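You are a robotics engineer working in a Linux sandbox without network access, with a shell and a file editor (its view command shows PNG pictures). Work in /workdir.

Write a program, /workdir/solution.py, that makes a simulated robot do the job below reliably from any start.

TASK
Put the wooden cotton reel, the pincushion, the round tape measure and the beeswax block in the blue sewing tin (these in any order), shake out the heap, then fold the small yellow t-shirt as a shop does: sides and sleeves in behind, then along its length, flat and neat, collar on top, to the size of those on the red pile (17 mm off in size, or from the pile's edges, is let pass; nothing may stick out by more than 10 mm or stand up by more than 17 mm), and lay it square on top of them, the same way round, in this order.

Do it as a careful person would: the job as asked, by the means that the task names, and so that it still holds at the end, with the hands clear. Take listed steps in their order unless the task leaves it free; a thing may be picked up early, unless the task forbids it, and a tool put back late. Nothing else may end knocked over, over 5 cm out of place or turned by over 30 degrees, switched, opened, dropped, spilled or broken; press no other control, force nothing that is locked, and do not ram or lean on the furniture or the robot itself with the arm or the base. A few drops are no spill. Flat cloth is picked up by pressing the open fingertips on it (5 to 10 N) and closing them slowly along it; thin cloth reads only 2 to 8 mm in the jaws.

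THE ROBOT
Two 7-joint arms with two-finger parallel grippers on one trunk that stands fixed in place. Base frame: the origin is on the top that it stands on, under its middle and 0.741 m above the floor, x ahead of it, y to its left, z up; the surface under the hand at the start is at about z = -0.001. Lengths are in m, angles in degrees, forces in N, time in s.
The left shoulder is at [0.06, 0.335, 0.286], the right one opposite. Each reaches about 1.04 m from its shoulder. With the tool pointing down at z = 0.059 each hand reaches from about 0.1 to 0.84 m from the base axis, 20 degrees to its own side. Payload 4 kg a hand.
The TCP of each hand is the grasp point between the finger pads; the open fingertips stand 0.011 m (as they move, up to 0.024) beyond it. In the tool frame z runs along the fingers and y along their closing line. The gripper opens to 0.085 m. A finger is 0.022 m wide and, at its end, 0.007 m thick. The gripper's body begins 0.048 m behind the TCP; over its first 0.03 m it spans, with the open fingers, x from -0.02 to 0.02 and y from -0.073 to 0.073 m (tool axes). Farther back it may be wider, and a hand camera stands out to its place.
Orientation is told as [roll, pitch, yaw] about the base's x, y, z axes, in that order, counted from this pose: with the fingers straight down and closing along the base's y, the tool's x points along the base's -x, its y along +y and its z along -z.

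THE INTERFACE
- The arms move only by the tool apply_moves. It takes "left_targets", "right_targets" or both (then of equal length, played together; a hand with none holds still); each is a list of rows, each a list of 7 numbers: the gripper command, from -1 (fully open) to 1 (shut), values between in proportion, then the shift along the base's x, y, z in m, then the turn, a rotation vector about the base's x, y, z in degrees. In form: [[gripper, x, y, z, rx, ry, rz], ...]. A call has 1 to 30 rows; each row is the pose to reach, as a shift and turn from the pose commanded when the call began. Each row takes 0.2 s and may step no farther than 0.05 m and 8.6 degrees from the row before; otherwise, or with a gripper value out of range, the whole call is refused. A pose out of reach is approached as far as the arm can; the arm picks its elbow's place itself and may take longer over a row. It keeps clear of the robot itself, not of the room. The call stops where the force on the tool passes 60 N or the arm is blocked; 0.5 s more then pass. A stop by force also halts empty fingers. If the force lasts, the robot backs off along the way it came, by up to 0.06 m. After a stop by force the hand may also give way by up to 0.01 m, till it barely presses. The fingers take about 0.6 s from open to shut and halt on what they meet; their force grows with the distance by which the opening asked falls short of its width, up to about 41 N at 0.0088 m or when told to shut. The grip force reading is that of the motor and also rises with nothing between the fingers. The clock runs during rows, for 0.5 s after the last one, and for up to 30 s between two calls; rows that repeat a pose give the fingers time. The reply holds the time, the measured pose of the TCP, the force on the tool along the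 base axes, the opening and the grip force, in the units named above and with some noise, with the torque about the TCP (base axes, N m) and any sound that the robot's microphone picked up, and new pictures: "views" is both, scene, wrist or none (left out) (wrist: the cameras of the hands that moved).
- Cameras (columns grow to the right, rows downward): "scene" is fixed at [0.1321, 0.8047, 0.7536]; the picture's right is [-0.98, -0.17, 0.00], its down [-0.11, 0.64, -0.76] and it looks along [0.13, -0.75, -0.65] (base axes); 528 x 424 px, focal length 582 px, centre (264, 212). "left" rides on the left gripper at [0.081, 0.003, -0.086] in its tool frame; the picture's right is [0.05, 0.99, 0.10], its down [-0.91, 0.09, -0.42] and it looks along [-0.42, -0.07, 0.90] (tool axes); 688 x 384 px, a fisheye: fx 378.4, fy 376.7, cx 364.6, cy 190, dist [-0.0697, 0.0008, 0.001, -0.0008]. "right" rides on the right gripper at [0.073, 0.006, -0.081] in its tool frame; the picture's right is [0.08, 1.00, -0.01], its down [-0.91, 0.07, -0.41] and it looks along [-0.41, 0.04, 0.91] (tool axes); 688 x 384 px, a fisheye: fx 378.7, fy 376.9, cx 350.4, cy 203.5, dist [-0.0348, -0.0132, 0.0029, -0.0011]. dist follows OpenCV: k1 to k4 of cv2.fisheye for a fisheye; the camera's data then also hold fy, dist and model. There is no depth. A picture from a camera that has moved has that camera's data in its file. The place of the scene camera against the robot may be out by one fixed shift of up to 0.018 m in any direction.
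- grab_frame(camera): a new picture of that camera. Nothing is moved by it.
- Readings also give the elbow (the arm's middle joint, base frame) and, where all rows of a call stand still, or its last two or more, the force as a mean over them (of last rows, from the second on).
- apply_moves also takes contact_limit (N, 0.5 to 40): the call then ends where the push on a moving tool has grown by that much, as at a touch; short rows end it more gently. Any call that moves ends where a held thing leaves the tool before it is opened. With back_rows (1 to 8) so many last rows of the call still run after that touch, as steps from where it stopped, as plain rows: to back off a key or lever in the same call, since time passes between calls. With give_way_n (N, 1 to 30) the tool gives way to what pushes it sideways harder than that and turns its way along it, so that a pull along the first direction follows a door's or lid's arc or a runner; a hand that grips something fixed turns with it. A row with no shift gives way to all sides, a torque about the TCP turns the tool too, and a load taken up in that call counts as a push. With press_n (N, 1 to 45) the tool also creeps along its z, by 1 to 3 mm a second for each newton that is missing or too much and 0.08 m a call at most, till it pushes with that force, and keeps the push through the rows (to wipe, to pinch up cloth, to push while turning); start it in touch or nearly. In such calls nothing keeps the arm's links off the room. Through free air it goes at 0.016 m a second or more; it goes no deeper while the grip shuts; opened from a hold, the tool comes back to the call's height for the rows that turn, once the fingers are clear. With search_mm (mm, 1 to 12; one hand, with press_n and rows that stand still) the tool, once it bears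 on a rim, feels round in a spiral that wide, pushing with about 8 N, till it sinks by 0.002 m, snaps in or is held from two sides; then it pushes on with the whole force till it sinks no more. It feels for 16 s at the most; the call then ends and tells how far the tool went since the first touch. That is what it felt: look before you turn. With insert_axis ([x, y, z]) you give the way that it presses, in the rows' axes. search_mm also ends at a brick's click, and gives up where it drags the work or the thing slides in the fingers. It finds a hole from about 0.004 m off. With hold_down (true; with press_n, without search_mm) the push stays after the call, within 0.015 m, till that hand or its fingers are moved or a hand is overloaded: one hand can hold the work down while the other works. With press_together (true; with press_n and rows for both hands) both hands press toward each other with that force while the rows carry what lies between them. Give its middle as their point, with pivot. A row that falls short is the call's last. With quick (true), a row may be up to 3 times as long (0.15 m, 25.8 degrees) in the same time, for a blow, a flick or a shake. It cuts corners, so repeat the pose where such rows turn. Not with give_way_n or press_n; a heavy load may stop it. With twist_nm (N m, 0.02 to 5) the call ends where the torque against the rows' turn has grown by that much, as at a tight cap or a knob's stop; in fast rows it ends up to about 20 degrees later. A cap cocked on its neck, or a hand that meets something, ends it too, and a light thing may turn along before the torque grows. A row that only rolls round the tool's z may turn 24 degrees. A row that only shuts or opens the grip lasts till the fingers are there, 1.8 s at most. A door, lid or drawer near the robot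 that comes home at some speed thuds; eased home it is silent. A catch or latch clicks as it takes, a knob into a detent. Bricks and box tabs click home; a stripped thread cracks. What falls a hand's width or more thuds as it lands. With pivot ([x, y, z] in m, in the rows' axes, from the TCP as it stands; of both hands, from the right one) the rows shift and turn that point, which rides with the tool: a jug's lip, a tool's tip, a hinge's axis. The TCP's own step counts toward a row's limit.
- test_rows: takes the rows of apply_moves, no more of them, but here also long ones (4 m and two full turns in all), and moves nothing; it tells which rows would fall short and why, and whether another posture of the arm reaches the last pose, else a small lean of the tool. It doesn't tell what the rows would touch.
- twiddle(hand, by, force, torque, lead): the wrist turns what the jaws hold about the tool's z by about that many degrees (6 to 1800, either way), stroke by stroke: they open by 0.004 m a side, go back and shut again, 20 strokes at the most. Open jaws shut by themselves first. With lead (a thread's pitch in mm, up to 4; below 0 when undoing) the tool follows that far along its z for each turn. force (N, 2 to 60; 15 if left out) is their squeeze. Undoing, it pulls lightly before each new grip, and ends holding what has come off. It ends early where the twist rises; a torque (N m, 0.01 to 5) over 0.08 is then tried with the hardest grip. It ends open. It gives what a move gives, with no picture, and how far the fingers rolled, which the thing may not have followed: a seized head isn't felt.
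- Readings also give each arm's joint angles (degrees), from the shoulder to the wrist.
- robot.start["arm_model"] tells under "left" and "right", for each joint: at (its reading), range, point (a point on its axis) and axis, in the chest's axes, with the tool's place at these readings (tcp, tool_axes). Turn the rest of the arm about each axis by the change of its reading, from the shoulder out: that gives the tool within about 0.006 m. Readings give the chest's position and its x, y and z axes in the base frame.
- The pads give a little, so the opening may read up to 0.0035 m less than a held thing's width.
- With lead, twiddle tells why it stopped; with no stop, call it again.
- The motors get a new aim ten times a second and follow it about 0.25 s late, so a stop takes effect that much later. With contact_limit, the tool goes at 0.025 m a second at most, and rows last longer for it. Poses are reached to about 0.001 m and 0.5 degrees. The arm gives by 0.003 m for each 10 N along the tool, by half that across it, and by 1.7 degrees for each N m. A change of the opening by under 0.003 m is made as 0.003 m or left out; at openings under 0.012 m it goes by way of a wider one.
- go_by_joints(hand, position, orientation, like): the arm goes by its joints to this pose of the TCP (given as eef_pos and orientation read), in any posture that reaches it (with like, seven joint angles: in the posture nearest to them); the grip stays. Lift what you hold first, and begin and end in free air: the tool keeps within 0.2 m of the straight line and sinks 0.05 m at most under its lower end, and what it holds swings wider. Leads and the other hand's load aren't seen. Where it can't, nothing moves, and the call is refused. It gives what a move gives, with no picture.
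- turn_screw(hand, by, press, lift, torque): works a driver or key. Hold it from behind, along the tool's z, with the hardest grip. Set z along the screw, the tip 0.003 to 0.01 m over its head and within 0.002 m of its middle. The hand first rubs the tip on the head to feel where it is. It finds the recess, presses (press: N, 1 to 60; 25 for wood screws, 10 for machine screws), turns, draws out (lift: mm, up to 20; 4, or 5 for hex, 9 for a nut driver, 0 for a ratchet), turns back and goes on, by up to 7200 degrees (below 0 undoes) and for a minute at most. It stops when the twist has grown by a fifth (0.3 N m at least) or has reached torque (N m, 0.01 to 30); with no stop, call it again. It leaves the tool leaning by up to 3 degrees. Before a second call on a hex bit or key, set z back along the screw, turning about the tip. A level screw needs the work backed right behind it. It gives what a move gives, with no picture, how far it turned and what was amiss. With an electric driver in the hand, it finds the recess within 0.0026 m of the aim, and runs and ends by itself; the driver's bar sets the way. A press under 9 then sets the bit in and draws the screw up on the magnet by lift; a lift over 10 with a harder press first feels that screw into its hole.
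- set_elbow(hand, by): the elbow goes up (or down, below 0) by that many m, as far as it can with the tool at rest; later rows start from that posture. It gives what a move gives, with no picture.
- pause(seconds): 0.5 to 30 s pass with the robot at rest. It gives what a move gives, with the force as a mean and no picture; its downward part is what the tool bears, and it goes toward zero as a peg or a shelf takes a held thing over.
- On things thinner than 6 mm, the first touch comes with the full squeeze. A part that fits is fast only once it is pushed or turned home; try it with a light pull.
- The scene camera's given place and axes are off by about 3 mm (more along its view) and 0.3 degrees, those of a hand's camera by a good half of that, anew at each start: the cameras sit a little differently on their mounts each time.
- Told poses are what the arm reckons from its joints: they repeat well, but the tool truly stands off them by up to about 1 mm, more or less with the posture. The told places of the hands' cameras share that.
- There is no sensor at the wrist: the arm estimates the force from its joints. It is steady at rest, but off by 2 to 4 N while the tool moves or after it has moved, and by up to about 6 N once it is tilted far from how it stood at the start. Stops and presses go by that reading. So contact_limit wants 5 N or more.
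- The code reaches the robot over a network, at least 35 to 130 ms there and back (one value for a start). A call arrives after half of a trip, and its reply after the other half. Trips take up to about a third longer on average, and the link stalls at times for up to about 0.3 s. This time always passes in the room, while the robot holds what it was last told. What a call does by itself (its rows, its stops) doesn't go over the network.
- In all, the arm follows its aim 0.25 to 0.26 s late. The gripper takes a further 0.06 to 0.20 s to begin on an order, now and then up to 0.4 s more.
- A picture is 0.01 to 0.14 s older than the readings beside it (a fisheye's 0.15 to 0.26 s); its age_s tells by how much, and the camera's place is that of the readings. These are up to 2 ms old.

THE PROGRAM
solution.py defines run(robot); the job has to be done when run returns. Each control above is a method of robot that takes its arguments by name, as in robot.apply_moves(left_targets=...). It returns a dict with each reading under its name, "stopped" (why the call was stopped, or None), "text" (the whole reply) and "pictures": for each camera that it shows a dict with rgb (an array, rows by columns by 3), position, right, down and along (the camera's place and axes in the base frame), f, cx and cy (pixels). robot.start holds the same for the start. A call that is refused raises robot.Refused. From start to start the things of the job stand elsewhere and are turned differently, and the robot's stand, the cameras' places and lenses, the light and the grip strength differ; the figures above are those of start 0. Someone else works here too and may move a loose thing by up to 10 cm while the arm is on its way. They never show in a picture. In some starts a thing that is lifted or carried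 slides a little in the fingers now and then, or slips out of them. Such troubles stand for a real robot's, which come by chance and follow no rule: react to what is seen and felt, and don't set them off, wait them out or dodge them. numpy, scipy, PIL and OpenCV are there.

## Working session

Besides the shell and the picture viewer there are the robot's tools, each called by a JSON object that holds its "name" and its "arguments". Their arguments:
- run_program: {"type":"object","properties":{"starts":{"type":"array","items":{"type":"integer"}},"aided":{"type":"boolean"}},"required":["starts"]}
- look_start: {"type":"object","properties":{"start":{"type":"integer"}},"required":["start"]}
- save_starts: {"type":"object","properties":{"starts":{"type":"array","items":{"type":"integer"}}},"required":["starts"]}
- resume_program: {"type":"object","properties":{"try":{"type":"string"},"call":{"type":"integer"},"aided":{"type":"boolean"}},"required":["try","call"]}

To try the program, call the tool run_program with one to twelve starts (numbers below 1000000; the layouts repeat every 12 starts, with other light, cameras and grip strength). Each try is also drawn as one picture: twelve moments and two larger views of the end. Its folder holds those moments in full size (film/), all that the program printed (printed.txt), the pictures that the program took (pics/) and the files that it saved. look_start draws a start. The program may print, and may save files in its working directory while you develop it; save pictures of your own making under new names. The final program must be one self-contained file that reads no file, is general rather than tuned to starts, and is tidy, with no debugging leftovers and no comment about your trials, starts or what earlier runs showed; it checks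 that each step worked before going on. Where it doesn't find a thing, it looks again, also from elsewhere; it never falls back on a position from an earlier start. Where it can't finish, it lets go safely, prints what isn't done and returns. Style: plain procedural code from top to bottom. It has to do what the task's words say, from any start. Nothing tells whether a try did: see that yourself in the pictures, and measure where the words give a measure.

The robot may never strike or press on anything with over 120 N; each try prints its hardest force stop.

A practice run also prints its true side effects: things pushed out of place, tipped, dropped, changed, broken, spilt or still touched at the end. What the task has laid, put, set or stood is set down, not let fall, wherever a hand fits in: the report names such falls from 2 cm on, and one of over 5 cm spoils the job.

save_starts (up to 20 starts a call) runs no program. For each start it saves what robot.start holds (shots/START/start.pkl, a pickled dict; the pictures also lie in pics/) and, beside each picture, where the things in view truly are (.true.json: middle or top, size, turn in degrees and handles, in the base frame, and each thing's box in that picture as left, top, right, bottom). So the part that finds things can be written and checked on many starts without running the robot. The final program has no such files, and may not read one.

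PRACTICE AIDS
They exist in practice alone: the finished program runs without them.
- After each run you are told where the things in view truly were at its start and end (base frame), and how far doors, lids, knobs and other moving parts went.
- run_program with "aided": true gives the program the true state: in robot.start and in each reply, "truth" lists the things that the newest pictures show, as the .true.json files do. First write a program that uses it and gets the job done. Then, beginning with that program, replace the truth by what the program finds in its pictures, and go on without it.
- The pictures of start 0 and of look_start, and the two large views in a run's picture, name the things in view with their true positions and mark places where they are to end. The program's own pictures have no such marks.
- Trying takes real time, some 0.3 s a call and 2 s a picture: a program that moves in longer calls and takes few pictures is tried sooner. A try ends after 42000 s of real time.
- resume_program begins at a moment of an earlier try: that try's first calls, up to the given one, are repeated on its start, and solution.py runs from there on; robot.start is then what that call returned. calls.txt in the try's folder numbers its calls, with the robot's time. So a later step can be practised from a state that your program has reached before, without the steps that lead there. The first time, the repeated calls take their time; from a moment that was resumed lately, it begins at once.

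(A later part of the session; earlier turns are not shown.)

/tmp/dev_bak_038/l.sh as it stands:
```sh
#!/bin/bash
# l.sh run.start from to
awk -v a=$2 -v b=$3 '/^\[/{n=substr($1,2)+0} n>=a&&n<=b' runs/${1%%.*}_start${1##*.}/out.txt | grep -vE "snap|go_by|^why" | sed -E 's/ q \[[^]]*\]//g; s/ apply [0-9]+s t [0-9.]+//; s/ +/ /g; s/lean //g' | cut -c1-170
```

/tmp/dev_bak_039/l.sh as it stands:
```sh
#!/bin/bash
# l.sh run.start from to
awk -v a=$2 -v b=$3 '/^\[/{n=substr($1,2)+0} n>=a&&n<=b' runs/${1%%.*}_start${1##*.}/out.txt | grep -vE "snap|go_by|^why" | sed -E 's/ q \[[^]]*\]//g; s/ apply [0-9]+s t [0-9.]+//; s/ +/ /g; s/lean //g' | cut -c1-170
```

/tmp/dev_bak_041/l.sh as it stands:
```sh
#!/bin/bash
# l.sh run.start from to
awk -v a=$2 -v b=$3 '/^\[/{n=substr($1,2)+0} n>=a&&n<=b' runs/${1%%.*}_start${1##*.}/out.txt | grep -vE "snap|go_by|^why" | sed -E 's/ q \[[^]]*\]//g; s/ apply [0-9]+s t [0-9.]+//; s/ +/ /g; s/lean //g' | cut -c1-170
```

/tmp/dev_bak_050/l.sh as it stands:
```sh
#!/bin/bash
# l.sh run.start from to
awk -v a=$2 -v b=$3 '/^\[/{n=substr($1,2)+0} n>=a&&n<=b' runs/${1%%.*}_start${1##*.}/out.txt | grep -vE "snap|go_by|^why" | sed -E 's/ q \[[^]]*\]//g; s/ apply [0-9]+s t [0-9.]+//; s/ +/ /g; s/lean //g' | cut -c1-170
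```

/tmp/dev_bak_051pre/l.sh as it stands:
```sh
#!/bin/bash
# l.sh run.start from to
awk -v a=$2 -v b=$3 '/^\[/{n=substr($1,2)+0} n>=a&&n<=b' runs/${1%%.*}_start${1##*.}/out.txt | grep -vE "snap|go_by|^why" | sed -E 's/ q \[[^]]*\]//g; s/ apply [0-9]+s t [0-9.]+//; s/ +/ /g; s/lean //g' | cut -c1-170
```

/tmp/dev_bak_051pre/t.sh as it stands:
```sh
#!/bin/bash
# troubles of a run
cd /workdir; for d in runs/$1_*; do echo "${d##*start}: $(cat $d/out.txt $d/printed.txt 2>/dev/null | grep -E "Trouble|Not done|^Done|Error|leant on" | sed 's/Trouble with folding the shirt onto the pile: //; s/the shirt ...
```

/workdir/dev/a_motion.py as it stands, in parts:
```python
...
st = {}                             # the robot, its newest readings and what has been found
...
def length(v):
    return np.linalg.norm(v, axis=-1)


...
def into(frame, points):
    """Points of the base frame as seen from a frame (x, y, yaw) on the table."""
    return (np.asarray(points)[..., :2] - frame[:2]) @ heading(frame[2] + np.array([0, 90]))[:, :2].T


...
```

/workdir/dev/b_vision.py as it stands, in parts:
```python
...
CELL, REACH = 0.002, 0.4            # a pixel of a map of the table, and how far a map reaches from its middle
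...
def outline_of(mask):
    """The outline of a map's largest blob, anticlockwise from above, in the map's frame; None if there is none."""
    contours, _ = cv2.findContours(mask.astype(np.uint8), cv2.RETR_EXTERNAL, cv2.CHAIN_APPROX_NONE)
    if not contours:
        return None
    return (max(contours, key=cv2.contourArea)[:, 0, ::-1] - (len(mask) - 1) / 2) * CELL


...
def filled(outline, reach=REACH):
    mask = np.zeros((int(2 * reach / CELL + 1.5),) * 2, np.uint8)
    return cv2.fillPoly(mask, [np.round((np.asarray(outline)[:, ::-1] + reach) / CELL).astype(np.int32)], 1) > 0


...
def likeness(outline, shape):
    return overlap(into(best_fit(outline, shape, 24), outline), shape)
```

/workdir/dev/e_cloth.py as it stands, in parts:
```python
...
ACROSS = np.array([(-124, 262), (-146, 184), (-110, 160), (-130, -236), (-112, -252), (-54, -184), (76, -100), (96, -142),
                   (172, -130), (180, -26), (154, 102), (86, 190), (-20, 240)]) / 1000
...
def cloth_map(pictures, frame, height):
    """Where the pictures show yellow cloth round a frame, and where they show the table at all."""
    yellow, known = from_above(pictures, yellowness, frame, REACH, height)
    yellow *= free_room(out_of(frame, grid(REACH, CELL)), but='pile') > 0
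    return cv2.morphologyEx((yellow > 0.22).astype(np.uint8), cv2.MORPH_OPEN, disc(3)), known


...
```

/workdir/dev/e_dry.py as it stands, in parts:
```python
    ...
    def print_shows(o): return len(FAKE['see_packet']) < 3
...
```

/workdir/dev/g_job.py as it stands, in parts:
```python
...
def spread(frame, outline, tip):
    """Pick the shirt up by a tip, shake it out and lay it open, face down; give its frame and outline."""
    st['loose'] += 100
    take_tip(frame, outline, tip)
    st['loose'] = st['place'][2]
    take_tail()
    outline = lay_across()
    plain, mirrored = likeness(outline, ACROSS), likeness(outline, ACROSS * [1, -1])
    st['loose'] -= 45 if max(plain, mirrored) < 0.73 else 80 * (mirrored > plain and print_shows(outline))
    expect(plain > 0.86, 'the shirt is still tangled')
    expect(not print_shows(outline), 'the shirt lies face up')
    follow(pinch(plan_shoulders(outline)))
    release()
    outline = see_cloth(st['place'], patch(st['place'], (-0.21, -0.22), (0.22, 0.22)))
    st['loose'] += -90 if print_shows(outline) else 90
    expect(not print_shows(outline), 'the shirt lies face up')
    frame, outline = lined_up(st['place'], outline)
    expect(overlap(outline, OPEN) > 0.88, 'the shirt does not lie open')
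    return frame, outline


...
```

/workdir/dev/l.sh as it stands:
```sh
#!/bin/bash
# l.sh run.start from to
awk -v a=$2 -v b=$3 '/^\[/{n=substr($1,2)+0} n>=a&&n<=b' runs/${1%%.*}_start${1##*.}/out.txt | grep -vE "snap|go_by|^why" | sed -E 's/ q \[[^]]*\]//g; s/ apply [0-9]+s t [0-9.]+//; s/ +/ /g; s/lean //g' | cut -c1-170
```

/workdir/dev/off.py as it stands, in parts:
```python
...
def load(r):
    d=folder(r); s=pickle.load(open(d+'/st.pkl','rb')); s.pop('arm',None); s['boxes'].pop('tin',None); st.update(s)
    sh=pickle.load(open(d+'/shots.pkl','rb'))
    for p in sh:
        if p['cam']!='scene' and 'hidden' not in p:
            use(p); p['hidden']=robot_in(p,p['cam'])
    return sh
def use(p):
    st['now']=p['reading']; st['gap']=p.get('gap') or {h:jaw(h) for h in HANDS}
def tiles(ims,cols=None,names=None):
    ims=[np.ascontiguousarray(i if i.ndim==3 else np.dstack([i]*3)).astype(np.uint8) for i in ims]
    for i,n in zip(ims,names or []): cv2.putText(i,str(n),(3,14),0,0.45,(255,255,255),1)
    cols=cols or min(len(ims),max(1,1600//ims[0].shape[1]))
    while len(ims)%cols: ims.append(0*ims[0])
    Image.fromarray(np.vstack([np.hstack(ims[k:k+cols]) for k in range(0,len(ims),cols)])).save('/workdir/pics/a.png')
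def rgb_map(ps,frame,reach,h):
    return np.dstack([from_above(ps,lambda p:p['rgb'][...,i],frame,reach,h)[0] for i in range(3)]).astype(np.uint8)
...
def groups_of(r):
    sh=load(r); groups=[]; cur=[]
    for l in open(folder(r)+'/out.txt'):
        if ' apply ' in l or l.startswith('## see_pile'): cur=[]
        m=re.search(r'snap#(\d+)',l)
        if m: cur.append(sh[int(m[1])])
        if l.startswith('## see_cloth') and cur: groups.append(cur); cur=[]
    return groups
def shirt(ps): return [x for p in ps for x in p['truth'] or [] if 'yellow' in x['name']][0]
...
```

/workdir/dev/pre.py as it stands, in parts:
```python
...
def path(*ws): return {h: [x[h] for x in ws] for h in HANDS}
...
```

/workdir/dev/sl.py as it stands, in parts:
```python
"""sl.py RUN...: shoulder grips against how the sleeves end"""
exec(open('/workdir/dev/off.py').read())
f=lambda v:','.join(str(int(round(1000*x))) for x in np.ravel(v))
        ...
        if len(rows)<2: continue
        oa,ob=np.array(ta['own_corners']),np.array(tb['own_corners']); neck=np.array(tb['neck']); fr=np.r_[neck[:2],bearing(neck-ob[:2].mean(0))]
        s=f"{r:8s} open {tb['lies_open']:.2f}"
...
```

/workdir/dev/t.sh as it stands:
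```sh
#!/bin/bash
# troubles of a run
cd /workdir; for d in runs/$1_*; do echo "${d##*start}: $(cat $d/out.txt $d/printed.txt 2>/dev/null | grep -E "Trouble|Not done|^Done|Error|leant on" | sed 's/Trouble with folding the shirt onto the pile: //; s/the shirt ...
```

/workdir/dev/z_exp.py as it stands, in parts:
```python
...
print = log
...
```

```bash
cd /workdir && cp -r dev /tmp/dev_bak_052pre && cat > /tmp/ac3.py <<'EOF'
exec(open('/workdir/dev/off.py').read())
data=[]
for d in sorted(glob.glob('/workdir/runs/04[6-9]_*')+glob.glob('/workdir/runs/05*')):
    r=os.path.basename(d).replace('_start','.')
    if not os.path.exists(d+'/out.txt'): continue
    txt=open(d+'/out.txt').read()
    if 'still tangled' not in txt and 'face up' not in txt: continue
    try: sh=load(r)
    except Exception: continue
    cur=[]
    for l in open(d+'/out.txt'):
        if ' apply ' in l: cur=[]
        m=re.search(r'snap#(\d+)',l)
        if m: cur.append(sh[int(m[1])])
        if ('still tangled' in l or 'face up' in l) and cur:
            ps=cur; use(ps[-1]); fr=st['across']; st['cloth'],_=cloth_map(ps,fr,0.008); o=outline_of(st['cloth'])
            try: t=shirt(ps)
            except Exception: continue
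            oc=into(fr,np.array(t['own_corners']+[t['neck']]))
            CELL=0.003; im=np.ascontiguousarray(rgb_map(ps,fr,0.3,0.008)[::-1,::-1]); CELL=0.002
            data.append(dict(name=f'{r} {ps[-1]["call"]}',o=o,oc=oc,im=im,pr=bool(print_shows(o)),like=[likeness(o,S) for S in (ACROSS,ACROSS*[1,-1])],why=l.split()[-1]))
pickle.dump(data,open('/tmp/rej.pkl','wb')); print(len(data))
EOF
time python3 /tmp/ac3.py
cat > /tmp/ac4.py <<'EOF'
exec(open('/workdir/dev/off.py').read())
data=pickle.load(open('/tmp/rej.pkl','rb'))
ims=[];names=[]
for D in data:
    im=D['im'].copy()
    for k,c in enumerate(((0.3-D['oc'][:,::-1])/0.003).astype(int)): cv2.putText(im,str(k),(int(c[0])-4,int(c[1])+4),0,0.4,(0,0,255),1)
    ims.append(im); names.append(D['name'])
tiles(ims,8,names)
EOF
python3 /tmp/ac4.py
```

```text
34
real	0m5.054s
user	0m4.360s
sys	0m0.837s
```

View /workdir/pics/a.png

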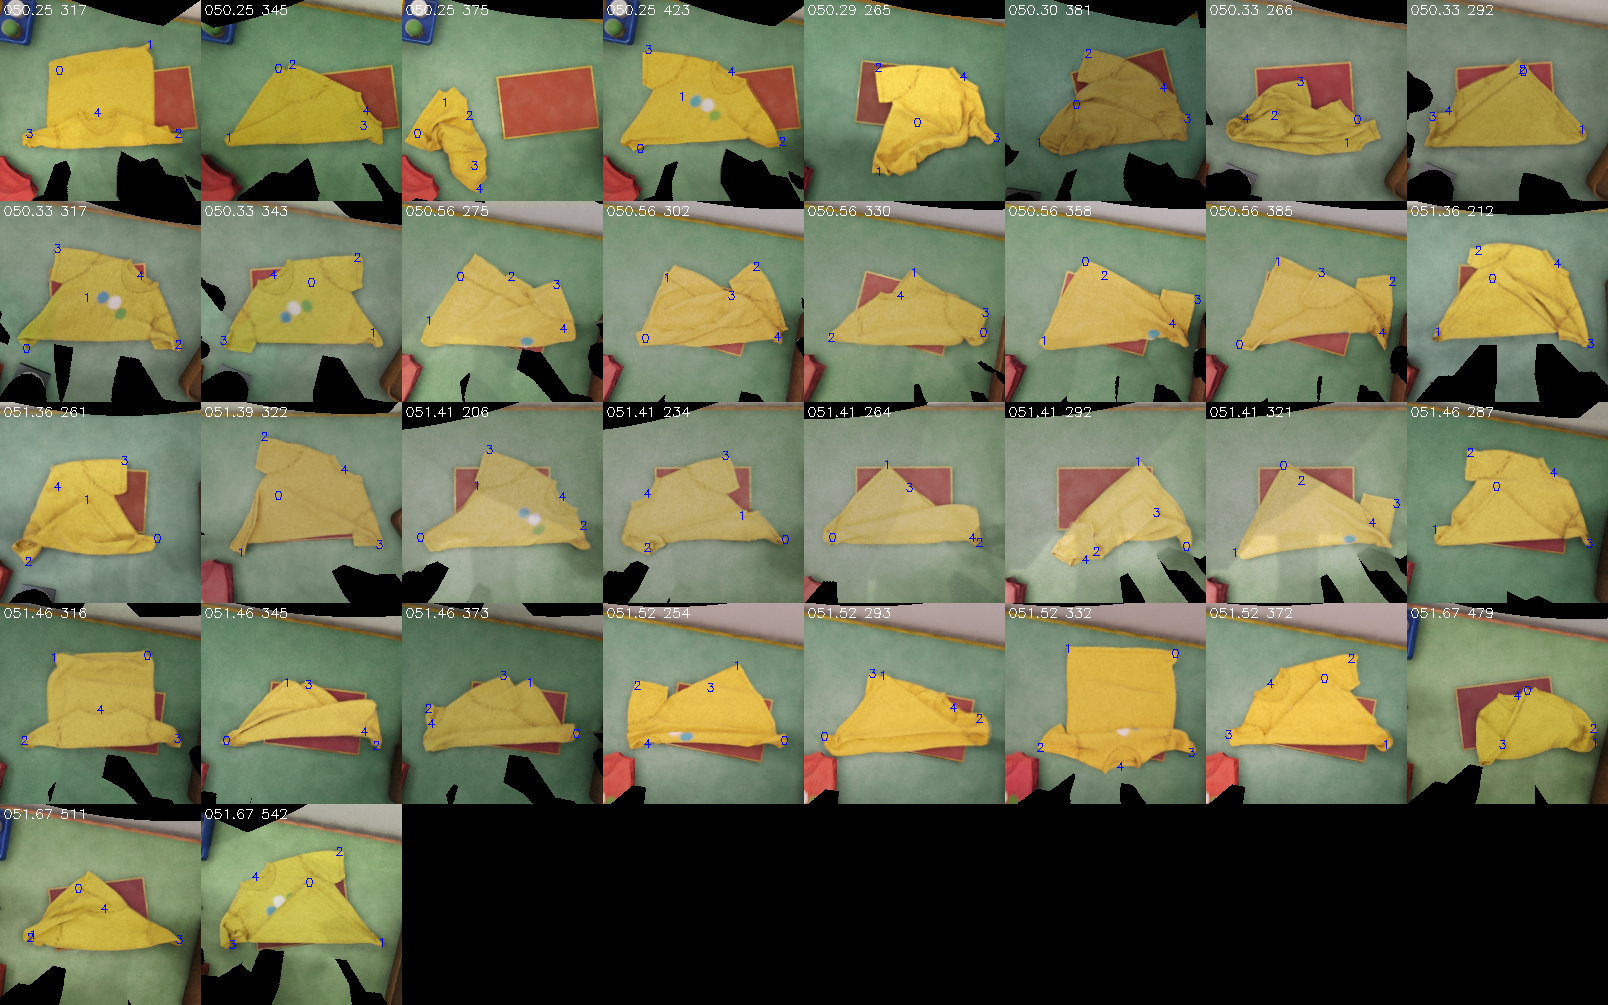

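```bash
cd /workdir && cat > /tmp/ac5.py <<'EOF'
exec(open('/workdir/dev/off.py').read())
data=pickle.load(open('/tmp/rej.pkl','rb'))
def sleeve_tip(outline):
    hull = cv2.convexHull(outline.astype(np.float32))
    depths = np.array([cv2.pointPolygonTest(hull, point, True) for point in outline])
    blunt = cv2.GaussianBlur(filled(outline).astype(float), (0, 0), 0.02 / CELL)[tuple(np.round((outline.T + REACH) / CELL).astype(int))]
    far = length(outline - outline[depths.argmax()])
    return outline[(blunt + W1*depths + W2*np.abs(far - D0) - W3*outline[:,0]).argmin()], outline[depths.argmax()], depths.max()
for W1,W2,D0,W3 in itertools.product((0,3),(1,2,3),(0.09,0.11,0.13),(0,0.5,1,2)):
    n=0;m=0
    for D in data:
        p,_,_=sleeve_tip(D['o']); d=length(D['oc'][2:4]-p).min(); n+=d<0.04; m+=d<0.09
    print((W1,W2,D0,W3),n,m,end='; ')
W1,W2,D0,W3=3,2,0.11,1
ims=[];names=[]
for D in data:
    im=D['im'].copy()
    for k,c in enumerate(((0.3-D['oc'][:,::-1])/0.003).astype(int)): cv2.putText(im,str(k),(int(c[0])-4,int(c[1])+4),0,0.4,(0,0,255),1)
    p,nn,dd=sleeve_tip(D['o'])
    for q,col in ((p,(255,0,0)),(nn,(255,255,255))): cv2.circle(im,tuple(int(x) for x in (0.3-q[::-1])/0.003),4,col,1)
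    ims.append(im); names.append(D['name'][3:]+' %.0f %.2f %.2f'%(1000*dd,*D['like']))
tiles(ims,8,names)
EOF
python3 /tmp/ac5.py
```

```text
(0, 1, 0.09, 0) 19 22; (0, 1, 0.09, 0.5) 21 24; (0, 1, 0.09, 1) 17 18; (0, 1, 0.09, 2) 17 20; (0, 1, 0.11, 0) 17 20; (0, 1, 0.11, 0.5) 20 23; (0, 1, 0.11, 1) 17 18; (0, 1, 0.11, 2) 17 20; (0, 1, 0.13, 0) 15 18; (0, 1, 0.13, 0.5) 20 23; (0, 1, 0.13, 1) 18 19; (0, 1, 0.13, 2) 16 20; (0, 2, 0.09, 0) 24 27; (0, 2, 0.09, 0.5) 22 24; (0, 2, 0.09, 1) 20 22; (0, 2, 0.09, 2) 16 17; (0, 2, 0.11, 0) 23 26; (0, 2, 0.11, 0.5) 22 25; (0, 2, 0.11, 1) 17 19; (0, 2, 0.11, 2) 16 17; (0, 2, 0.13, 0) 18 21; (0, 2, 0.13, 0.5) 20 23; (0, 2, 0.13, 1) 16 19; (0, 2, 0.13, 2) 17 18; (0, 3, 0.09, 0) 23 26; (0, 3, 0.09, 0.5) 23 25; (0, 3, 0.09, 1) 23 24; (0, 3, 0.09, 2) 17 18; (0, 3, 0.11, 0) 24 27; (0, 3, 0.11, 0.5) 22 24; (0, 3, 0.11, 1) 21 23; (0, 3, 0.11, 2) 16 17; (0, 3, 0.13, 0) 19 23; (0, 3, 0.13, 0.5) 19 23; (0, 3, 0.13, 1) 16 19; (0, 3, 0.13, 2) 16 17; (3, 1, 0.09, 0) 20 23; (3, 1, 0.09, 0.5) 21 24; (3, 1, 0.09, 1) 18 19; (3, 1, 0.09, 2) 17 20; (3, 1, 0.11, 0) 18 21; (3, 1, 0.11, 0.5) 20 23; (3, 1, 0.11, 1) 18 19; (3, 1, 0.11, 2) 17 20; (3, 1, 0.13, 0) 16 19; (3, 1, 0.13, 0.5) 20 23; (3, 1, 0.13, 1) 18 19; (3, 1, 0.13, 2) 17 20; (3, 2, 0.09, 0) 23 26; (3, 2, 0.09, 0.5) 23 25; (3, 2, 0.09, 1) 20 22; (3, 2, 0.09, 2) 16 17; (3, 2, 0.11, 0) 23 26; (3, 2, 0.11, 0.5) 22 25; (3, 2, 0.11, 1) 17 19; (3, 2, 0.11, 2) 16 17; (3, 2, 0.13, 0) 18 21; (3, 2, 0.13, 0.5) 20 23; (3, 2, 0.13, 1) 17 20; (3, 2, 0.13, 2) 17 18; (3, 3, 0.09, 0) 24 27; (3, 3, 0.09, 0.5) 23 25; (3, 3, 0.09, 1) 24 25; (3, 3, 0.09, 2) 17 18; (3, 3, 0.11, 0) 23 26; (3, 3, 0.11, 0.5) 22 24; (3, 3, 0.11, 1) 22 24; (3, 3, 0.11, 2) 16 17; (3, 3, 0.13, 0) 19 23; (3, 3, 0.13, 0.5) 19 23; (3, 3, 0.13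, 1) 16 19; (3, 3, 0.13, 2) 16 17; 
```

View /workdir/pics/a.png

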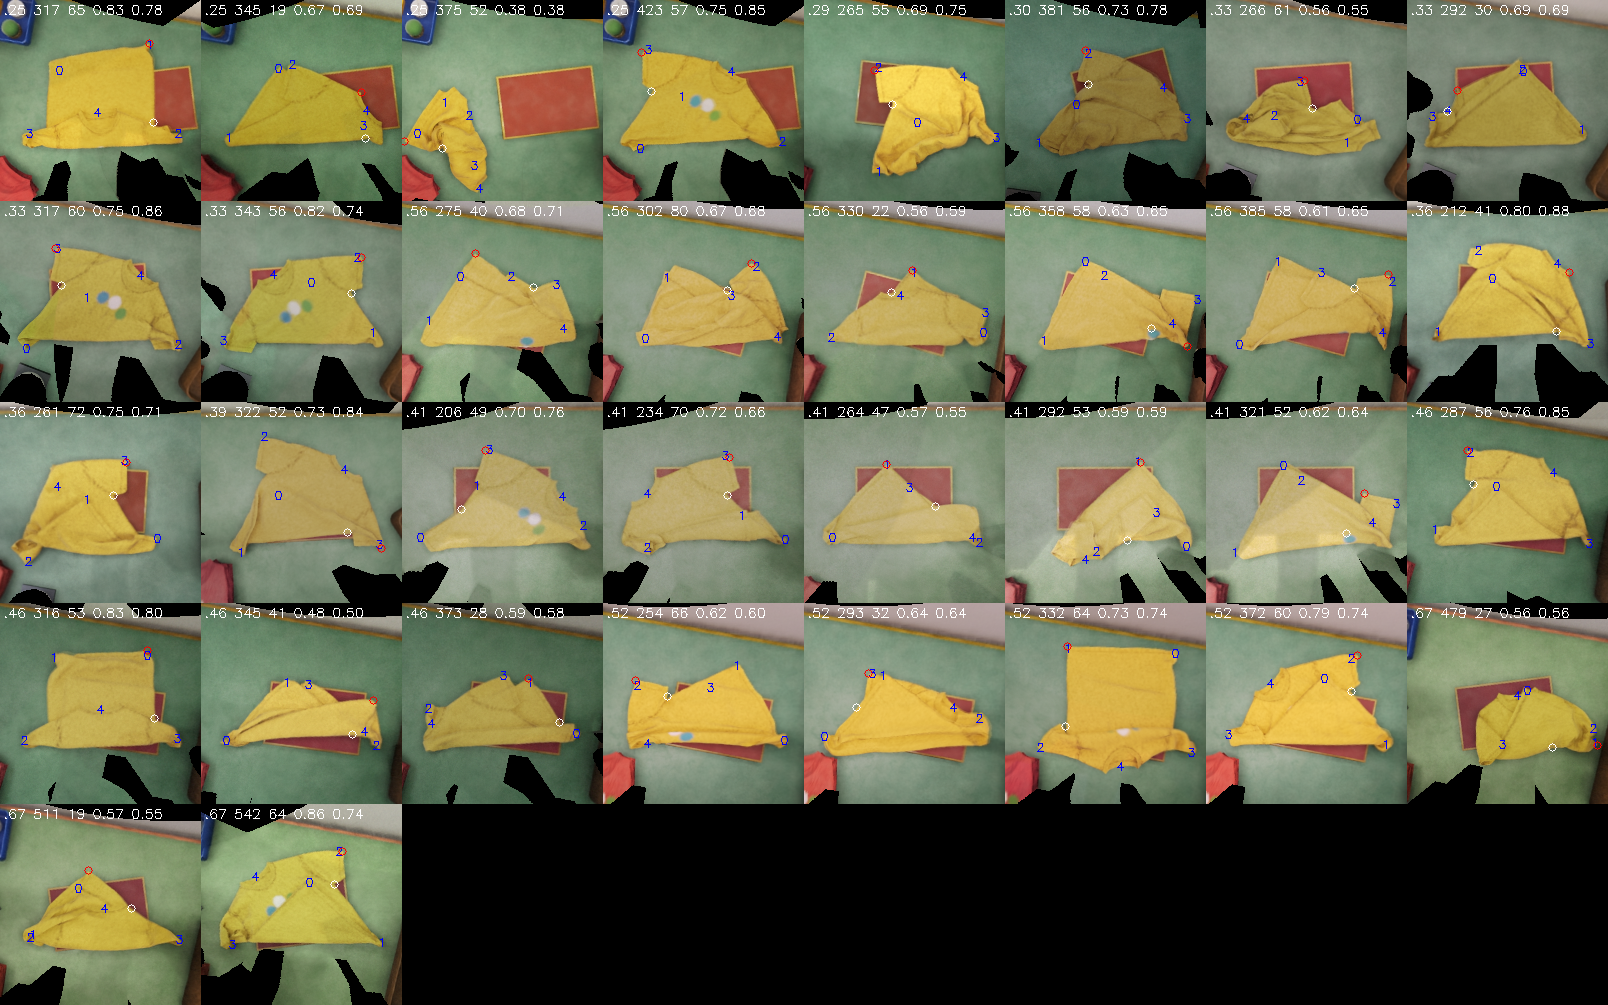

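```bash
cd /workdir && cat > /tmp/ac5.py <<'EOF'
exec(open('/workdir/dev/off.py').read())
data=pickle.load(open('/tmp/rej.pkl','rb'))
def sleeve_tip(outline):
    hull = cv2.convexHull(outline.astype(np.float32))
    depths = np.array([cv2.pointPolygonTest(hull, point, True) for point in outline])
    blunt = cv2.GaussianBlur(filled(outline).astype(float), (0, 0), 0.02 / CELL)[tuple(np.round((outline.T + REACH) / CELL).astype(int))]
    notch = outline[(depths + W1 * outline[:, 0]).argmax()]
    far = length(outline - notch)
    return outline[(blunt + ((far - D0)/W2)**2 - W3*outline[:,0]).argmin()], notch, depths.max()
res=[]
for W1,W2,D0,W3 in itertools.product((0.1,0.2,0.3),(0.08,0.12,0.16,0.22),(0.09,0.10,0.11,0.12),(0,0.5,1,2)):
    n=0;m=0
    for D in data:
        p,_,_=sleeve_tip(D['o']); d=length(D['oc'][2:4]-p).min(); n+=d<0.04 and p[0]>-0.04; m+=d<0.04
    res.append((n,m,(W1,W2,D0,W3)))
res.sort(key=lambda r:-r[0]-0.4*r[1]); print(res[:12])
W1,W2,D0,W3=0.2,0.12,0.11,1
ims=[];names=[]
for D in data:
    im=D['im'].copy()
    for k,c in enumerate(((0.3-D['oc'][:,::-1])/0.003).astype(int)): cv2.putText(im,str(k),(int(c[0])-4,int(c[1])+4),0,0.4,(0,0,255),1)
    p,nn,dd=sleeve_tip(D['o'])
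    for q,col in ((p,(255,0,0)),(nn,(255,255,255))): cv2.circle(im,tuple(int(x) for x in (0.3-q[::-1])/0.003),4,col,1)
    ims.append(im); names.append(D['name'][3:]+' %.0f %.2f %.2f'%(1000*dd,*D['like']))
tiles(ims,8,names)
EOF
python3 /tmp/ac5.py | sed 's/np.int64//g'
```

```text
[((22), (26), (0.2, 0.16, 0.1, 1)), ((23), (23), (0.2, 0.08, 0.09, 2)), ((23), (23), (0.2, 0.12, 0.09, 2)), ((23), (23), (0.2, 0.12, 0.1, 2)), ((23), (23), (0.2, 0.16, 0.09, 2)), ((23), (23), (0.2, 0.16, 0.1, 2)), ((22), (24), (0.2, 0.08, 0.09, 1)), ((22), (24), (0.2, 0.16, 0.11, 1)), ((22), (24), (0.2, 0.22, 0.09, 1)), ((21), (25), (0.1, 0.16, 0.1, 1)), ((21), (25), (0.2, 0.12, 0.09, 0)), ((21), (25), (0.2, 0.12, 0.09, 0.5))]
```

View /workdir/pics/a.png

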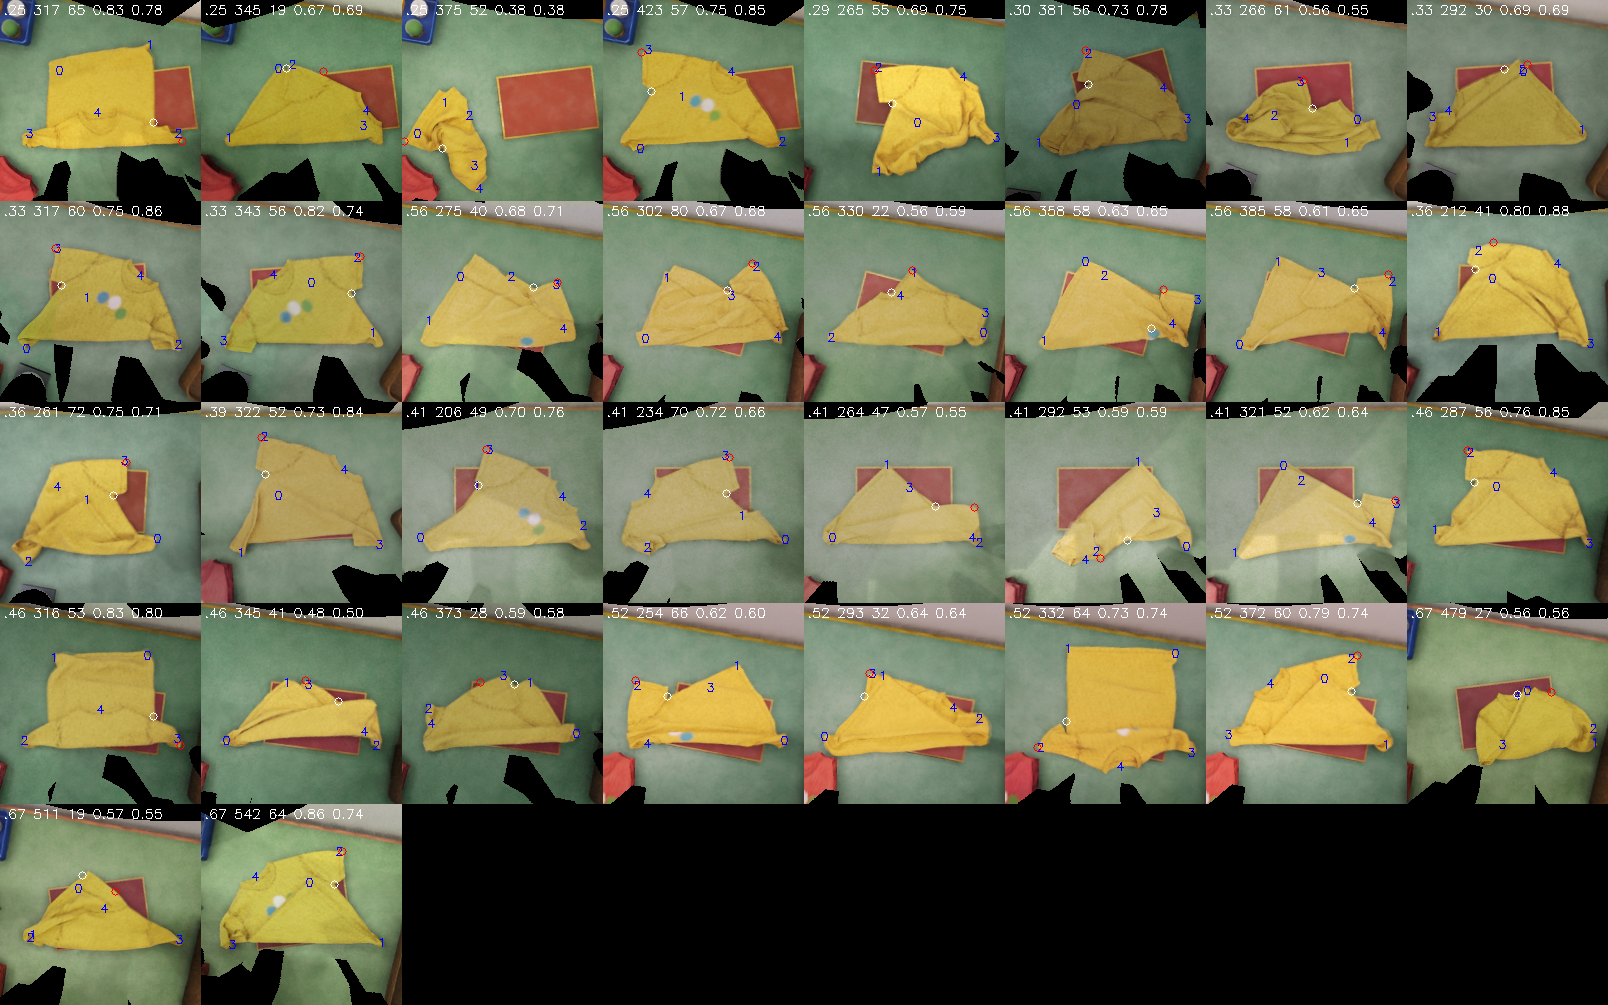

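```bash
cd /workdir && for r in 044 045 046 047 048 049 050; do echo "--- $r"; dev/t.sh $r 2>/dev/null | cut -c1-110 | tr '\n' '|'; echo; done; grep -h "!!" runs/04[4-9]_*/out.txt runs/05*/out.txt | sed -E 's/[0-9.-]+//g' | cut -c1-110 | sort | uniq -c | sort -rn | head -20
```

```text
--- 044
21: |
--- 045
22: |
--- 046
21: |
--- 047
22: |
--- 048
21: |
--- 049
21: |
--- 050
24: Done.;|25: does not lie square on the pile;the cloth left a hand;is still tangled;is still tangled;is still tangled;t|26: Done.;|27: Done.;|29: does not lie square on the pile;the yellow shirt is not to be seen;is still tangled;Done.;|30: is not of the size of the red ones;the fingers find no cloth;is still tangled;Done.;|33: is not of the size of the red ones;is still tangled;is still tangled;is still tangled;is still tangled;Don|34: Done.;|35: Done.;|40: the arms do not reach;Done.;|55: Done.;|56: does not lie square on the pile;the yellow shirt is not to be seen;is still tangled;is still tangled;is st|
     12     !! stopped in row  (right hand): the force on the tool changed by as much as was asked; the commanded pose
      9     !! stopped in row  (left hand): the force on the tool changed by as much as was asked; the commanded pose 
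      6     !! stopped in row  (left hand): the held thing left the tool; the commanded pose is now the measured one
      2     !! stopped in row  (right hand): the held thing left the tool; the commanded pose is now the measured one
      1     !! left hand out of reach, approached as far as the arm can: row  (row : the arm would meet the robot's bo
```

```bash
cd /workdir && grep -B1 "held thing left" runs/0[34]*/out.txt runs/05*/out.txt | grep -v "held thing" | grep -v '^--' | sed -E 's/ q \[[^]]*\]//g; s/runs\///; s/\/out.txt//; s/ +/ /g' | cut -c1-200; dev/l.sh 051.36 176 190
```

```text
030_start1-[37] apply 2s t 79.3 +1.8 | r [0.405 0.167 0.057] lean 0 gap 0.0 F [-1.5, 1.9, -2.5]
030_start1-[122] apply 36s t 289.4 +3.9 | l [0.207 0.38 0.042] lean 29 gap 0.0 F [1.6, 0.2, 0.1] | r [ 0.368 -0.036 0.041] lean 3 gap 0.0056 F [0.0, 1.5, 0.5]
031_start8-[142] apply 21s t 391.1 +1.3 | l [0.589 0.03 0.061] lean 8 gap 0.0036 F [1.0, 1.9, -1.6] | r [ 0.576 -0.111 0.061] lean 0 gap 0.0 F [-1.1, 1.6, 0.3]
032_start31-[172] apply 67s t 462.3 +5.2 | l [ 0.153 -0.035 0.057] lean 17 gap 0.0051 F [2.1, 0.6, -0.7] | r [ 0.256 -0.146 0.062] lean 12 gap 0.0 F [-2.5, 1.0, 1.2]
032_start5-[174] apply 18s t 481.0 +1.2 | l [0.082 0.575 0.055] lean 8 gap 0.0 F [-1.6, -0.9, -2.6]
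034_start7-[12] apply 13s t 513.9 +1.1 | l [-0.126 0.13 0.128] lean 8 gap 0.0339 F [-0.3, 0.7, -2.4]
034_start7-[23] apply 12s t 533.3 +1.2 | l [-0.124 0.131 0.127] lean 8 gap 0.03 F [0.1, 0.4, -1.8]
034_start7-[34] apply 12s t 552.5 +1.4 | l [-0.124 0.131 0.121] lean 8 gap 0.03 F [0.0, 0.2, -1.3]
035_start7-[28] apply 11s t 551.4 +1.2 | l [-0.176 0.091 0.118] lean 0 gap 0.085 F [-0.2, 0.6, -1.6]
036_start7-[29] apply 11s t 551.0 +1.1 | l [-0.175 0.09 0.119] lean 0 gap 0.085 F [-0.1, 0.6, -0.7]
039_start16-[178] apply 39s t 499.6 +2.9 | l [ 0.458 -0.127 0.343] lean 8 gap 0.0 F [-0.4, 0.9, -0.1] | r [ 0.489 -0.492 0.275] lean 0 gap 0.0043 F [0.7, 2.5, -0.8]
039_start19-[206] apply 45s t 630.0 +3.3 | l [0.159 0.228 0.36 ] lean 0 gap 0.0019 F [0.3, -0.1, 0.4] | r [ 0.505 -0.07 0.357] lean 0 gap 0.0 F [-1.0, 0.0, 0.4]
039_start19-[225] apply 28s t 686.0 +2.9 | l [0.162 0.228 0.356] lean 46 gap 0.003 F [3.0, 1.9, -3.3] | r [ 0.477 -0.046 0.322] lean 8 gap 0.0 F [0.4, 0.7, 0.4]
039_start2-[181] apply 12s t 494.1 +1.1 | l [0.017 0.573 0.115] lean 15 gap 0.0848 F [0.2, -0.3, -1.5]
039_start2-[205] apply 17s t 536.7 +1.1 | l [-0.018 0.56 0.042] lean 15 gap 0.0848 F [0.2, -0.2, -0.2]
039_start4-[262] apply 27s t 725.5 +2.8 | r [-0.072 -0.655 -0.006] lean 0 gap 0.0236 F [1.3, 1.3, 2.3]
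039_start4-[351] apply 16s t 968.8 +2.9 | r [-0.073 -0.655 -0.005] lean 0 gap 0.0152 F [-1.3, 0.5, 0.3]
039_start4-[378] apply 32s t 1034.8 +3.5 | l [ 0.485 -0.176 0.367] lean 16 gap 0.004 F [-0.4, 2.1, -0.9] | r [ 0.476 -0.625 0.356] lean 0 gap 0.0 F [-1.9, 0.4, -0.7]
039_start5-[236] apply 47s t 638.2 +3.3 | l [0.468 0.35 0.369] lean 0 gap 0.0 F [-0.3, -1.5, -1.0] | r [ 0.393 -0.103 0.362] lean 1 gap 0.0048 F [-0.2, -1.3, -1.6]
039_start6-[243] apply 59s t 636.9 +3.7 | l [0.384 0.355 0.361] lean 0 gap 0.004 F [-0.6, -0.3, -0.2] | r [ 0.445 -0.096 0.357] lean 1 gap 0.0 F [-1.3, 1.8, 1.0]
039_start7-[209] apply 14s t 614.0 +0.9 | l [-0.157 0.127 0.046] lean 0 gap 0.085 F [-0.2, -0.4, -0.7]
040_start11-[62] apply 1s t 162.7 +1.2 | l [-0.081 0.171 0.091] lean 10 gap 0.0848 F [0.2, 0.5, -1.1]
040_start7-[63] apply 1s t 191.4 +0.9 | l [-0.109 0.153 0.078] lean 8 gap 0.085 F [-0.7, 0.5, -0.3]
041_start1-[180] apply 10s t 493.8 +1.2 | l [0.176 0.277 0.058] lean 35 gap 0.0 F [0.6, -1.7, 0.2]
042_start10-[199] apply 44s t 539.1 +3.5 | l [0.446 0.346 0.366] lean 0 gap 0.0031 F [-0.9, 0.0, -1.2] | r [ 0.473 -0.112 0.36 ] lean 1 gap 0.0 F [-1.6, -0.4, -1.1]
042_start10-[265] apply 2s t 697.1 +1.7 | l [0.653 0.668 0.036] lean 0 gap 0.0 F [-0.6, 0.7, 0.2]
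043_start15-[268] apply 2s t 720.1 +1.5 | l [0.547 0.606 0.03 ] lean 0 gap 0.0 F [-1.2, 0.8, 0.6]
043_start22-[220] apply 1s t 564.5 +1.4 | l [0.552 0.662 0.035] lean 0 gap 0.0 F [0.0, -0.3, 0.6]
050_start25-[285] apply 51s t 706.1 +3.1 | l [0.402 0.47 0.366] lean 0 gap 0.0004 F [1.2, 0.5, -2.5] | r [0.485 0.021 0.356] lean 1 gap 0.0084 F [-2.0, 0.1, -1.4]
050_start25-[392] apply 24s t 1001.6 +3.2 | l [0.402 0.47 0.365] lean 0 gap 0.0 F [1.0, -0.5, 0.5] | r [0.487 0.021 0.358] lean 1 gap 0.004 F [0.6, -0.9, -1.2]
051_start36-[184] apply 72s t 507.8 +5.8 | l [0.462 0.503 0.025] lean 0 gap 0.0 F [1.7, 1.1, -2.9]
051_start36-[232] apply 35s t 629.2 +3.0 | l [0.363 0.423 0.359] lean 0 gap 0.0 F [0.7, 1.3, -2.6] | r [ 0.433 -0.015 0.336] lean 1 gap 0.0032 F [0.7, 0.3, -0.9]
051_start39-[23] apply 3s t 56.9 +2.2 | l [0.45 0.162 0.068] lean 0 gap 0.0115 F [-0.7, -0.7, -0.2]
051_start39-[291] apply 12s t 776.1 +1.2 | l [0.594 0.211 0.079] lean 8 gap 0.004 F [0.9, 0.1, -1.0] | r [0.58 0.068 0.076] lean 1 gap 0.0 F [-0.7, 2.1, -2.6]
051_start52-[378] apply 2s t 1054.7 +1.5 | r [ 0.529 -0.643 0.033] lean 0 gap 0.0 F [-0.9, 0.2, 0.8]
051_start67-[444] apply 27s t 1182.0 +3.1 | l [0.178 0.249 0.365] lean 0 gap 0.0 F [0.6, 0.6, -1.3] | r [ 0.522 -0.049 0.362] lean 0 gap 0.0041 F [2.3, 0.8, 0.7]
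## see_pile call 176 [ 0.08 0.528 351.392]
## best_landing call 176 (None, 37, 0)
## see_cloth call 178 
## overlap 0.92
## see_packet call 178 (array([ 0.244, -0.288]), -165, array([0.212, 0.186]))
[179] +3.5 cpu 2.4 | l [0.009 0.551 0.345] 18 gap 0.04 F [1.1, 1.3, -2.4]
[181] +1.0 | l [0.383 0.218 0.059] 0 gap 0.04 F [1.3, 1.1, -1.2]
[182] +2.2 | l [0.383 0.219 0.016] 0 gap 0.04 F [2.7, 1.0, -1.7]
[183] +3.1 | l [0.365 0.217 0.009] 0 gap 0.0012 F [3.8, 0.5, 9.4]
[184] +5.8 | l [0.462 0.503 0.025] 0 gap 0.0 F [1.7, 1.1, -2.9]
 !! stopped in row 25 (left hand): the held thing left the tool; the commanded pose is now the measured one
Trouble with folding the shirt onto the pile: the cloth left a hand
[185] +1.2 | l [0.462 0.503 0.025] 0 gap 0.0348 F [1.7, 1.2, -2.8]
[186] +1.5 | l [0.462 0.503 0.146] 0 gap 0.0348 F [1.6, 1.2, -2.1]
```

```bash
cd /workdir && cat dev/ln.py; python3 dev/ln.py 051.37 051.38 051.42 051.45 051.46 051.47 051.52 051.67 051.104 050.24 050.26 050.27 050.30 050.33 050.34 050.35 050.55 2>&1 | cut -c1-330; grep -n "^WIDTH" runs/050_start24/solution.py runs/050_start24/*.py 2>/dev/null | head -2; cat dev/fe.py
```

```text
"""ln.py RUN.START...: measured length and true marks, from the measured fold edge, on the table and on the pile"""
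exec(open('/workdir/dev/off.py').read())
f=lambda v:','.join(str(int(round(1000*x))) for x in np.ravel(v))
for r in sys.argv[1:]:
    gs=groups_of(r); res=[]; rows=[]
    for ps in gs:
        try: t=shirt(ps)
        except Exception: continue
        oc=np.array(t['own_corners']); cs=np.array(t['corners']); neck=np.array(t['neck'])
        if t['lies_open']>0.88 and not res: res.append(f"open neck-hem {f(length(neck-oc[:2].mean(0)))} hem {f(length(oc[0]-oc[1]))}")
        lv=ps[0].get('level',0)
        if not res or not 0.2<t['lies_open']<0.3 or lv<0.0115 or t['top_z']>0.1: continue
        use(ps[-1]); near=np.r_[t['centre'][:2],bearing(neck-t['centre'])]
        o=outline_of(cloth_map(ps,near,lv)[0]); rough=best_fit(o,CORNERS,36); pk,o=packet_of(shifted(near,*rough),into(rough,o))
        x0=o[:,0].min(); c=into(pk,cs); c=c[c[:,0].argsort()]
        rows.append((lv>0.045,f"[{ps[-1]['call']}] {f(np.ptp(o,axis=0))} fold {f(c[:2,0]-x0)} far {f(c[2:,0]-x0)} hem {f(into(pk,oc[:2])[:,0]-x0)} neck {f(into(pk,neck)[0]-x0)}"))
        if len(rows)>1 and rows[-2][0] and not rows[-1][0]: rows.pop(); break
    tb=[s for on,s in rows if not on]; pl=[s for on,s in rows if on]
    print(r,*res,'| T',*tb[-1:],'| P',*pl[-1:])
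051.37 open neck-hem 408 hem 312 | T [188] 214,178 fold 15,20 far 211,212 hem 211,212 neck 194 | P [314] 231,180 fold 12,14 far 231,233 hem 228,231 neck 188
051.38 open neck-hem 407 hem 310 | T [226] 214,185 fold -1,6 far 195,199 hem 201,176 neck 192 | P [303] 220,187 fold 9,19 far 195,206 hem 221,197 neck 206
051.42 open neck-hem 406 hem 292 | T [193] 225,173 fold 10,13 far 210,210 hem 210,194 neck 204 | P [270] 223,171 fold 10,20 far 212,226 hem 221,210 neck 208
051.45 open neck-hem 400 hem 301 | T [180] 220,183 fold 7,13 far 196,204 hem 207,186 neck 204 | P [264] 228,175 fold 15,17 far 224,226 hem 225,211 neck 206
051.46 open neck-hem 411 hem 298 | T [171] 212,176 fold 3,10 far 202,207 hem 206,193 neck 196 | P [229] 225,172 fold 3,11 far 219,221 hem 219,210 neck 197
051.47 open neck-hem 412 hem 311 | T [216] 219,189 fold 10,14 far 199,216 hem 218,190 neck 196 | P [327] 233,188 fold 8,11 far 208,227 hem 229,200 neck 195
051.52 open neck-hem 406 hem 300 | T [173] 218,188 fold 3,16 far 194,215 hem 195,181 neck 183 | P [205] 244,182 fold 11,19 far 228,245 hem 219,207 neck 189
051.67 open neck-hem 408 hem 311 | T [222] 227,196 fold 4,7 far 203,211 hem 194,181 neck 207 | P [386] 234,188 fold 13,18 far 201,217 hem 210,198 neck 219
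051.104 open neck-hem 411 hem 312 | T [202] 222,178 fold 9,11 far 202,203 hem 198,185 neck 202 | P [294] 223,173 fold 18,19 far 216,224 hem 216,209 neck 206
050.24 open neck-hem 409 hem 310 | T [164] 226,196 fold 14,16 far 197,209 hem 194,172 neck 208 | P [231] 229,193 fold 14,17 far 212,216 hem 207,183 neck 218
050.26 open neck-hem 410 hem 302 | T [171] 223,186 fold 12,18 far 199,208 hem 201,170 neck 215 | P [258] 226,188 fold 5,14 far 200,214 hem 217,178 neck 215
050.27 open neck-hem 411 hem 314 | T [181] 214,181 fold 13,14 far 195,211 hem 207,182 neck 208 | P [258] 222,181 fold 12,14 far 208,218 hem 217,196 neck 213
050.30 open neck-hem 408 hem 309 | T [205] 213,196 fold 11,20 far 186,213 hem 206,188 neck 208 | P [308] 223,200 fold 18,20 far 221,224 hem 219,207 neck 211
050.33 open neck-hem 409 hem 302 | T [188] 246,192 fold 13,17 far 201,242 hem 173,164 neck 229 | P [231] 239,183 fold 16,19 far 226,234 hem 188,180 neck 240
050.34 open neck-hem 413 hem 310 | T [177] 213,184 fold 5,10 far 197,201 hem 206,186 neck 202 | P [246] 220,184 fold 14,15 far 213,220 hem 219,208 neck 209
050.35 open neck-hem 415 hem 314 | T [239] 232,191 fold 10,16 far 216,216 hem 181,172 neck 223 | P [414] 230,183 fold 15,18 far 221,222 hem 196,185 neck 229
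050.55 open neck-hem 407 hem 311 | T [227] 216,185 fold 7,9 far 195,202 hem 204,179 neck 196 | P [411] 233,185 fold 12,14 far 197,213 hem 217,197 neck 218
runs/050_start24/solution.py:1028:WIDTH = 0.173                       # of the folded shirt
runs/050_start24/solution.py:1028:WIDTH = 0.173                       # of the folded shirt
"""fe.py RUN.START...: error of follow_pile's estimate in the true top slab's frame; b = bottom slab's offset"""
exec(open('/workdir/dev/off.py').read())
for r in sys.argv[1:]:
    sh=load(r); out=[]
    for l in open(folder(r)+'/out.txt'):
        m=re.match(r'## (follow_pile|see_pile|tug|push) call (\d+) \(?(?:array\()?\[([^\]]*)\]',l)
        if not m: continue
        if m[1] in('tug','push'): out.append(m[1].upper()); continue
        est=np.array([float(x) for x in m[3].replace(',',' ').split()]); call=int(m[2]); top=bot=None
        for p in sh:
            if p['call']<=call:
                for t in p['truth'] or []:
                    if 'red t' in t['name']:
                        f=np.r_[t['centre'][:2],est[2]+wrap(t['yaw']+90-est[2],180)]
                        if t['centre'][2]-st['table_z']>0.02: top=f; tc=p['call']
                        else: bot=f; bc=p['call']
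        e=(into(top,est)*1000).round().astype(int)
        b='' if bot is None or bc<call-3 else ' b%d,%d'%tuple((into(top,bot)*1000).round())
        out.append(f"{m[1][0]}{call}{'?' if tc<call-3 else ''}:{e[0]},{e[1]},{round(est[2]-top[2])}{b}")
    print(r,' '.join(out))
```

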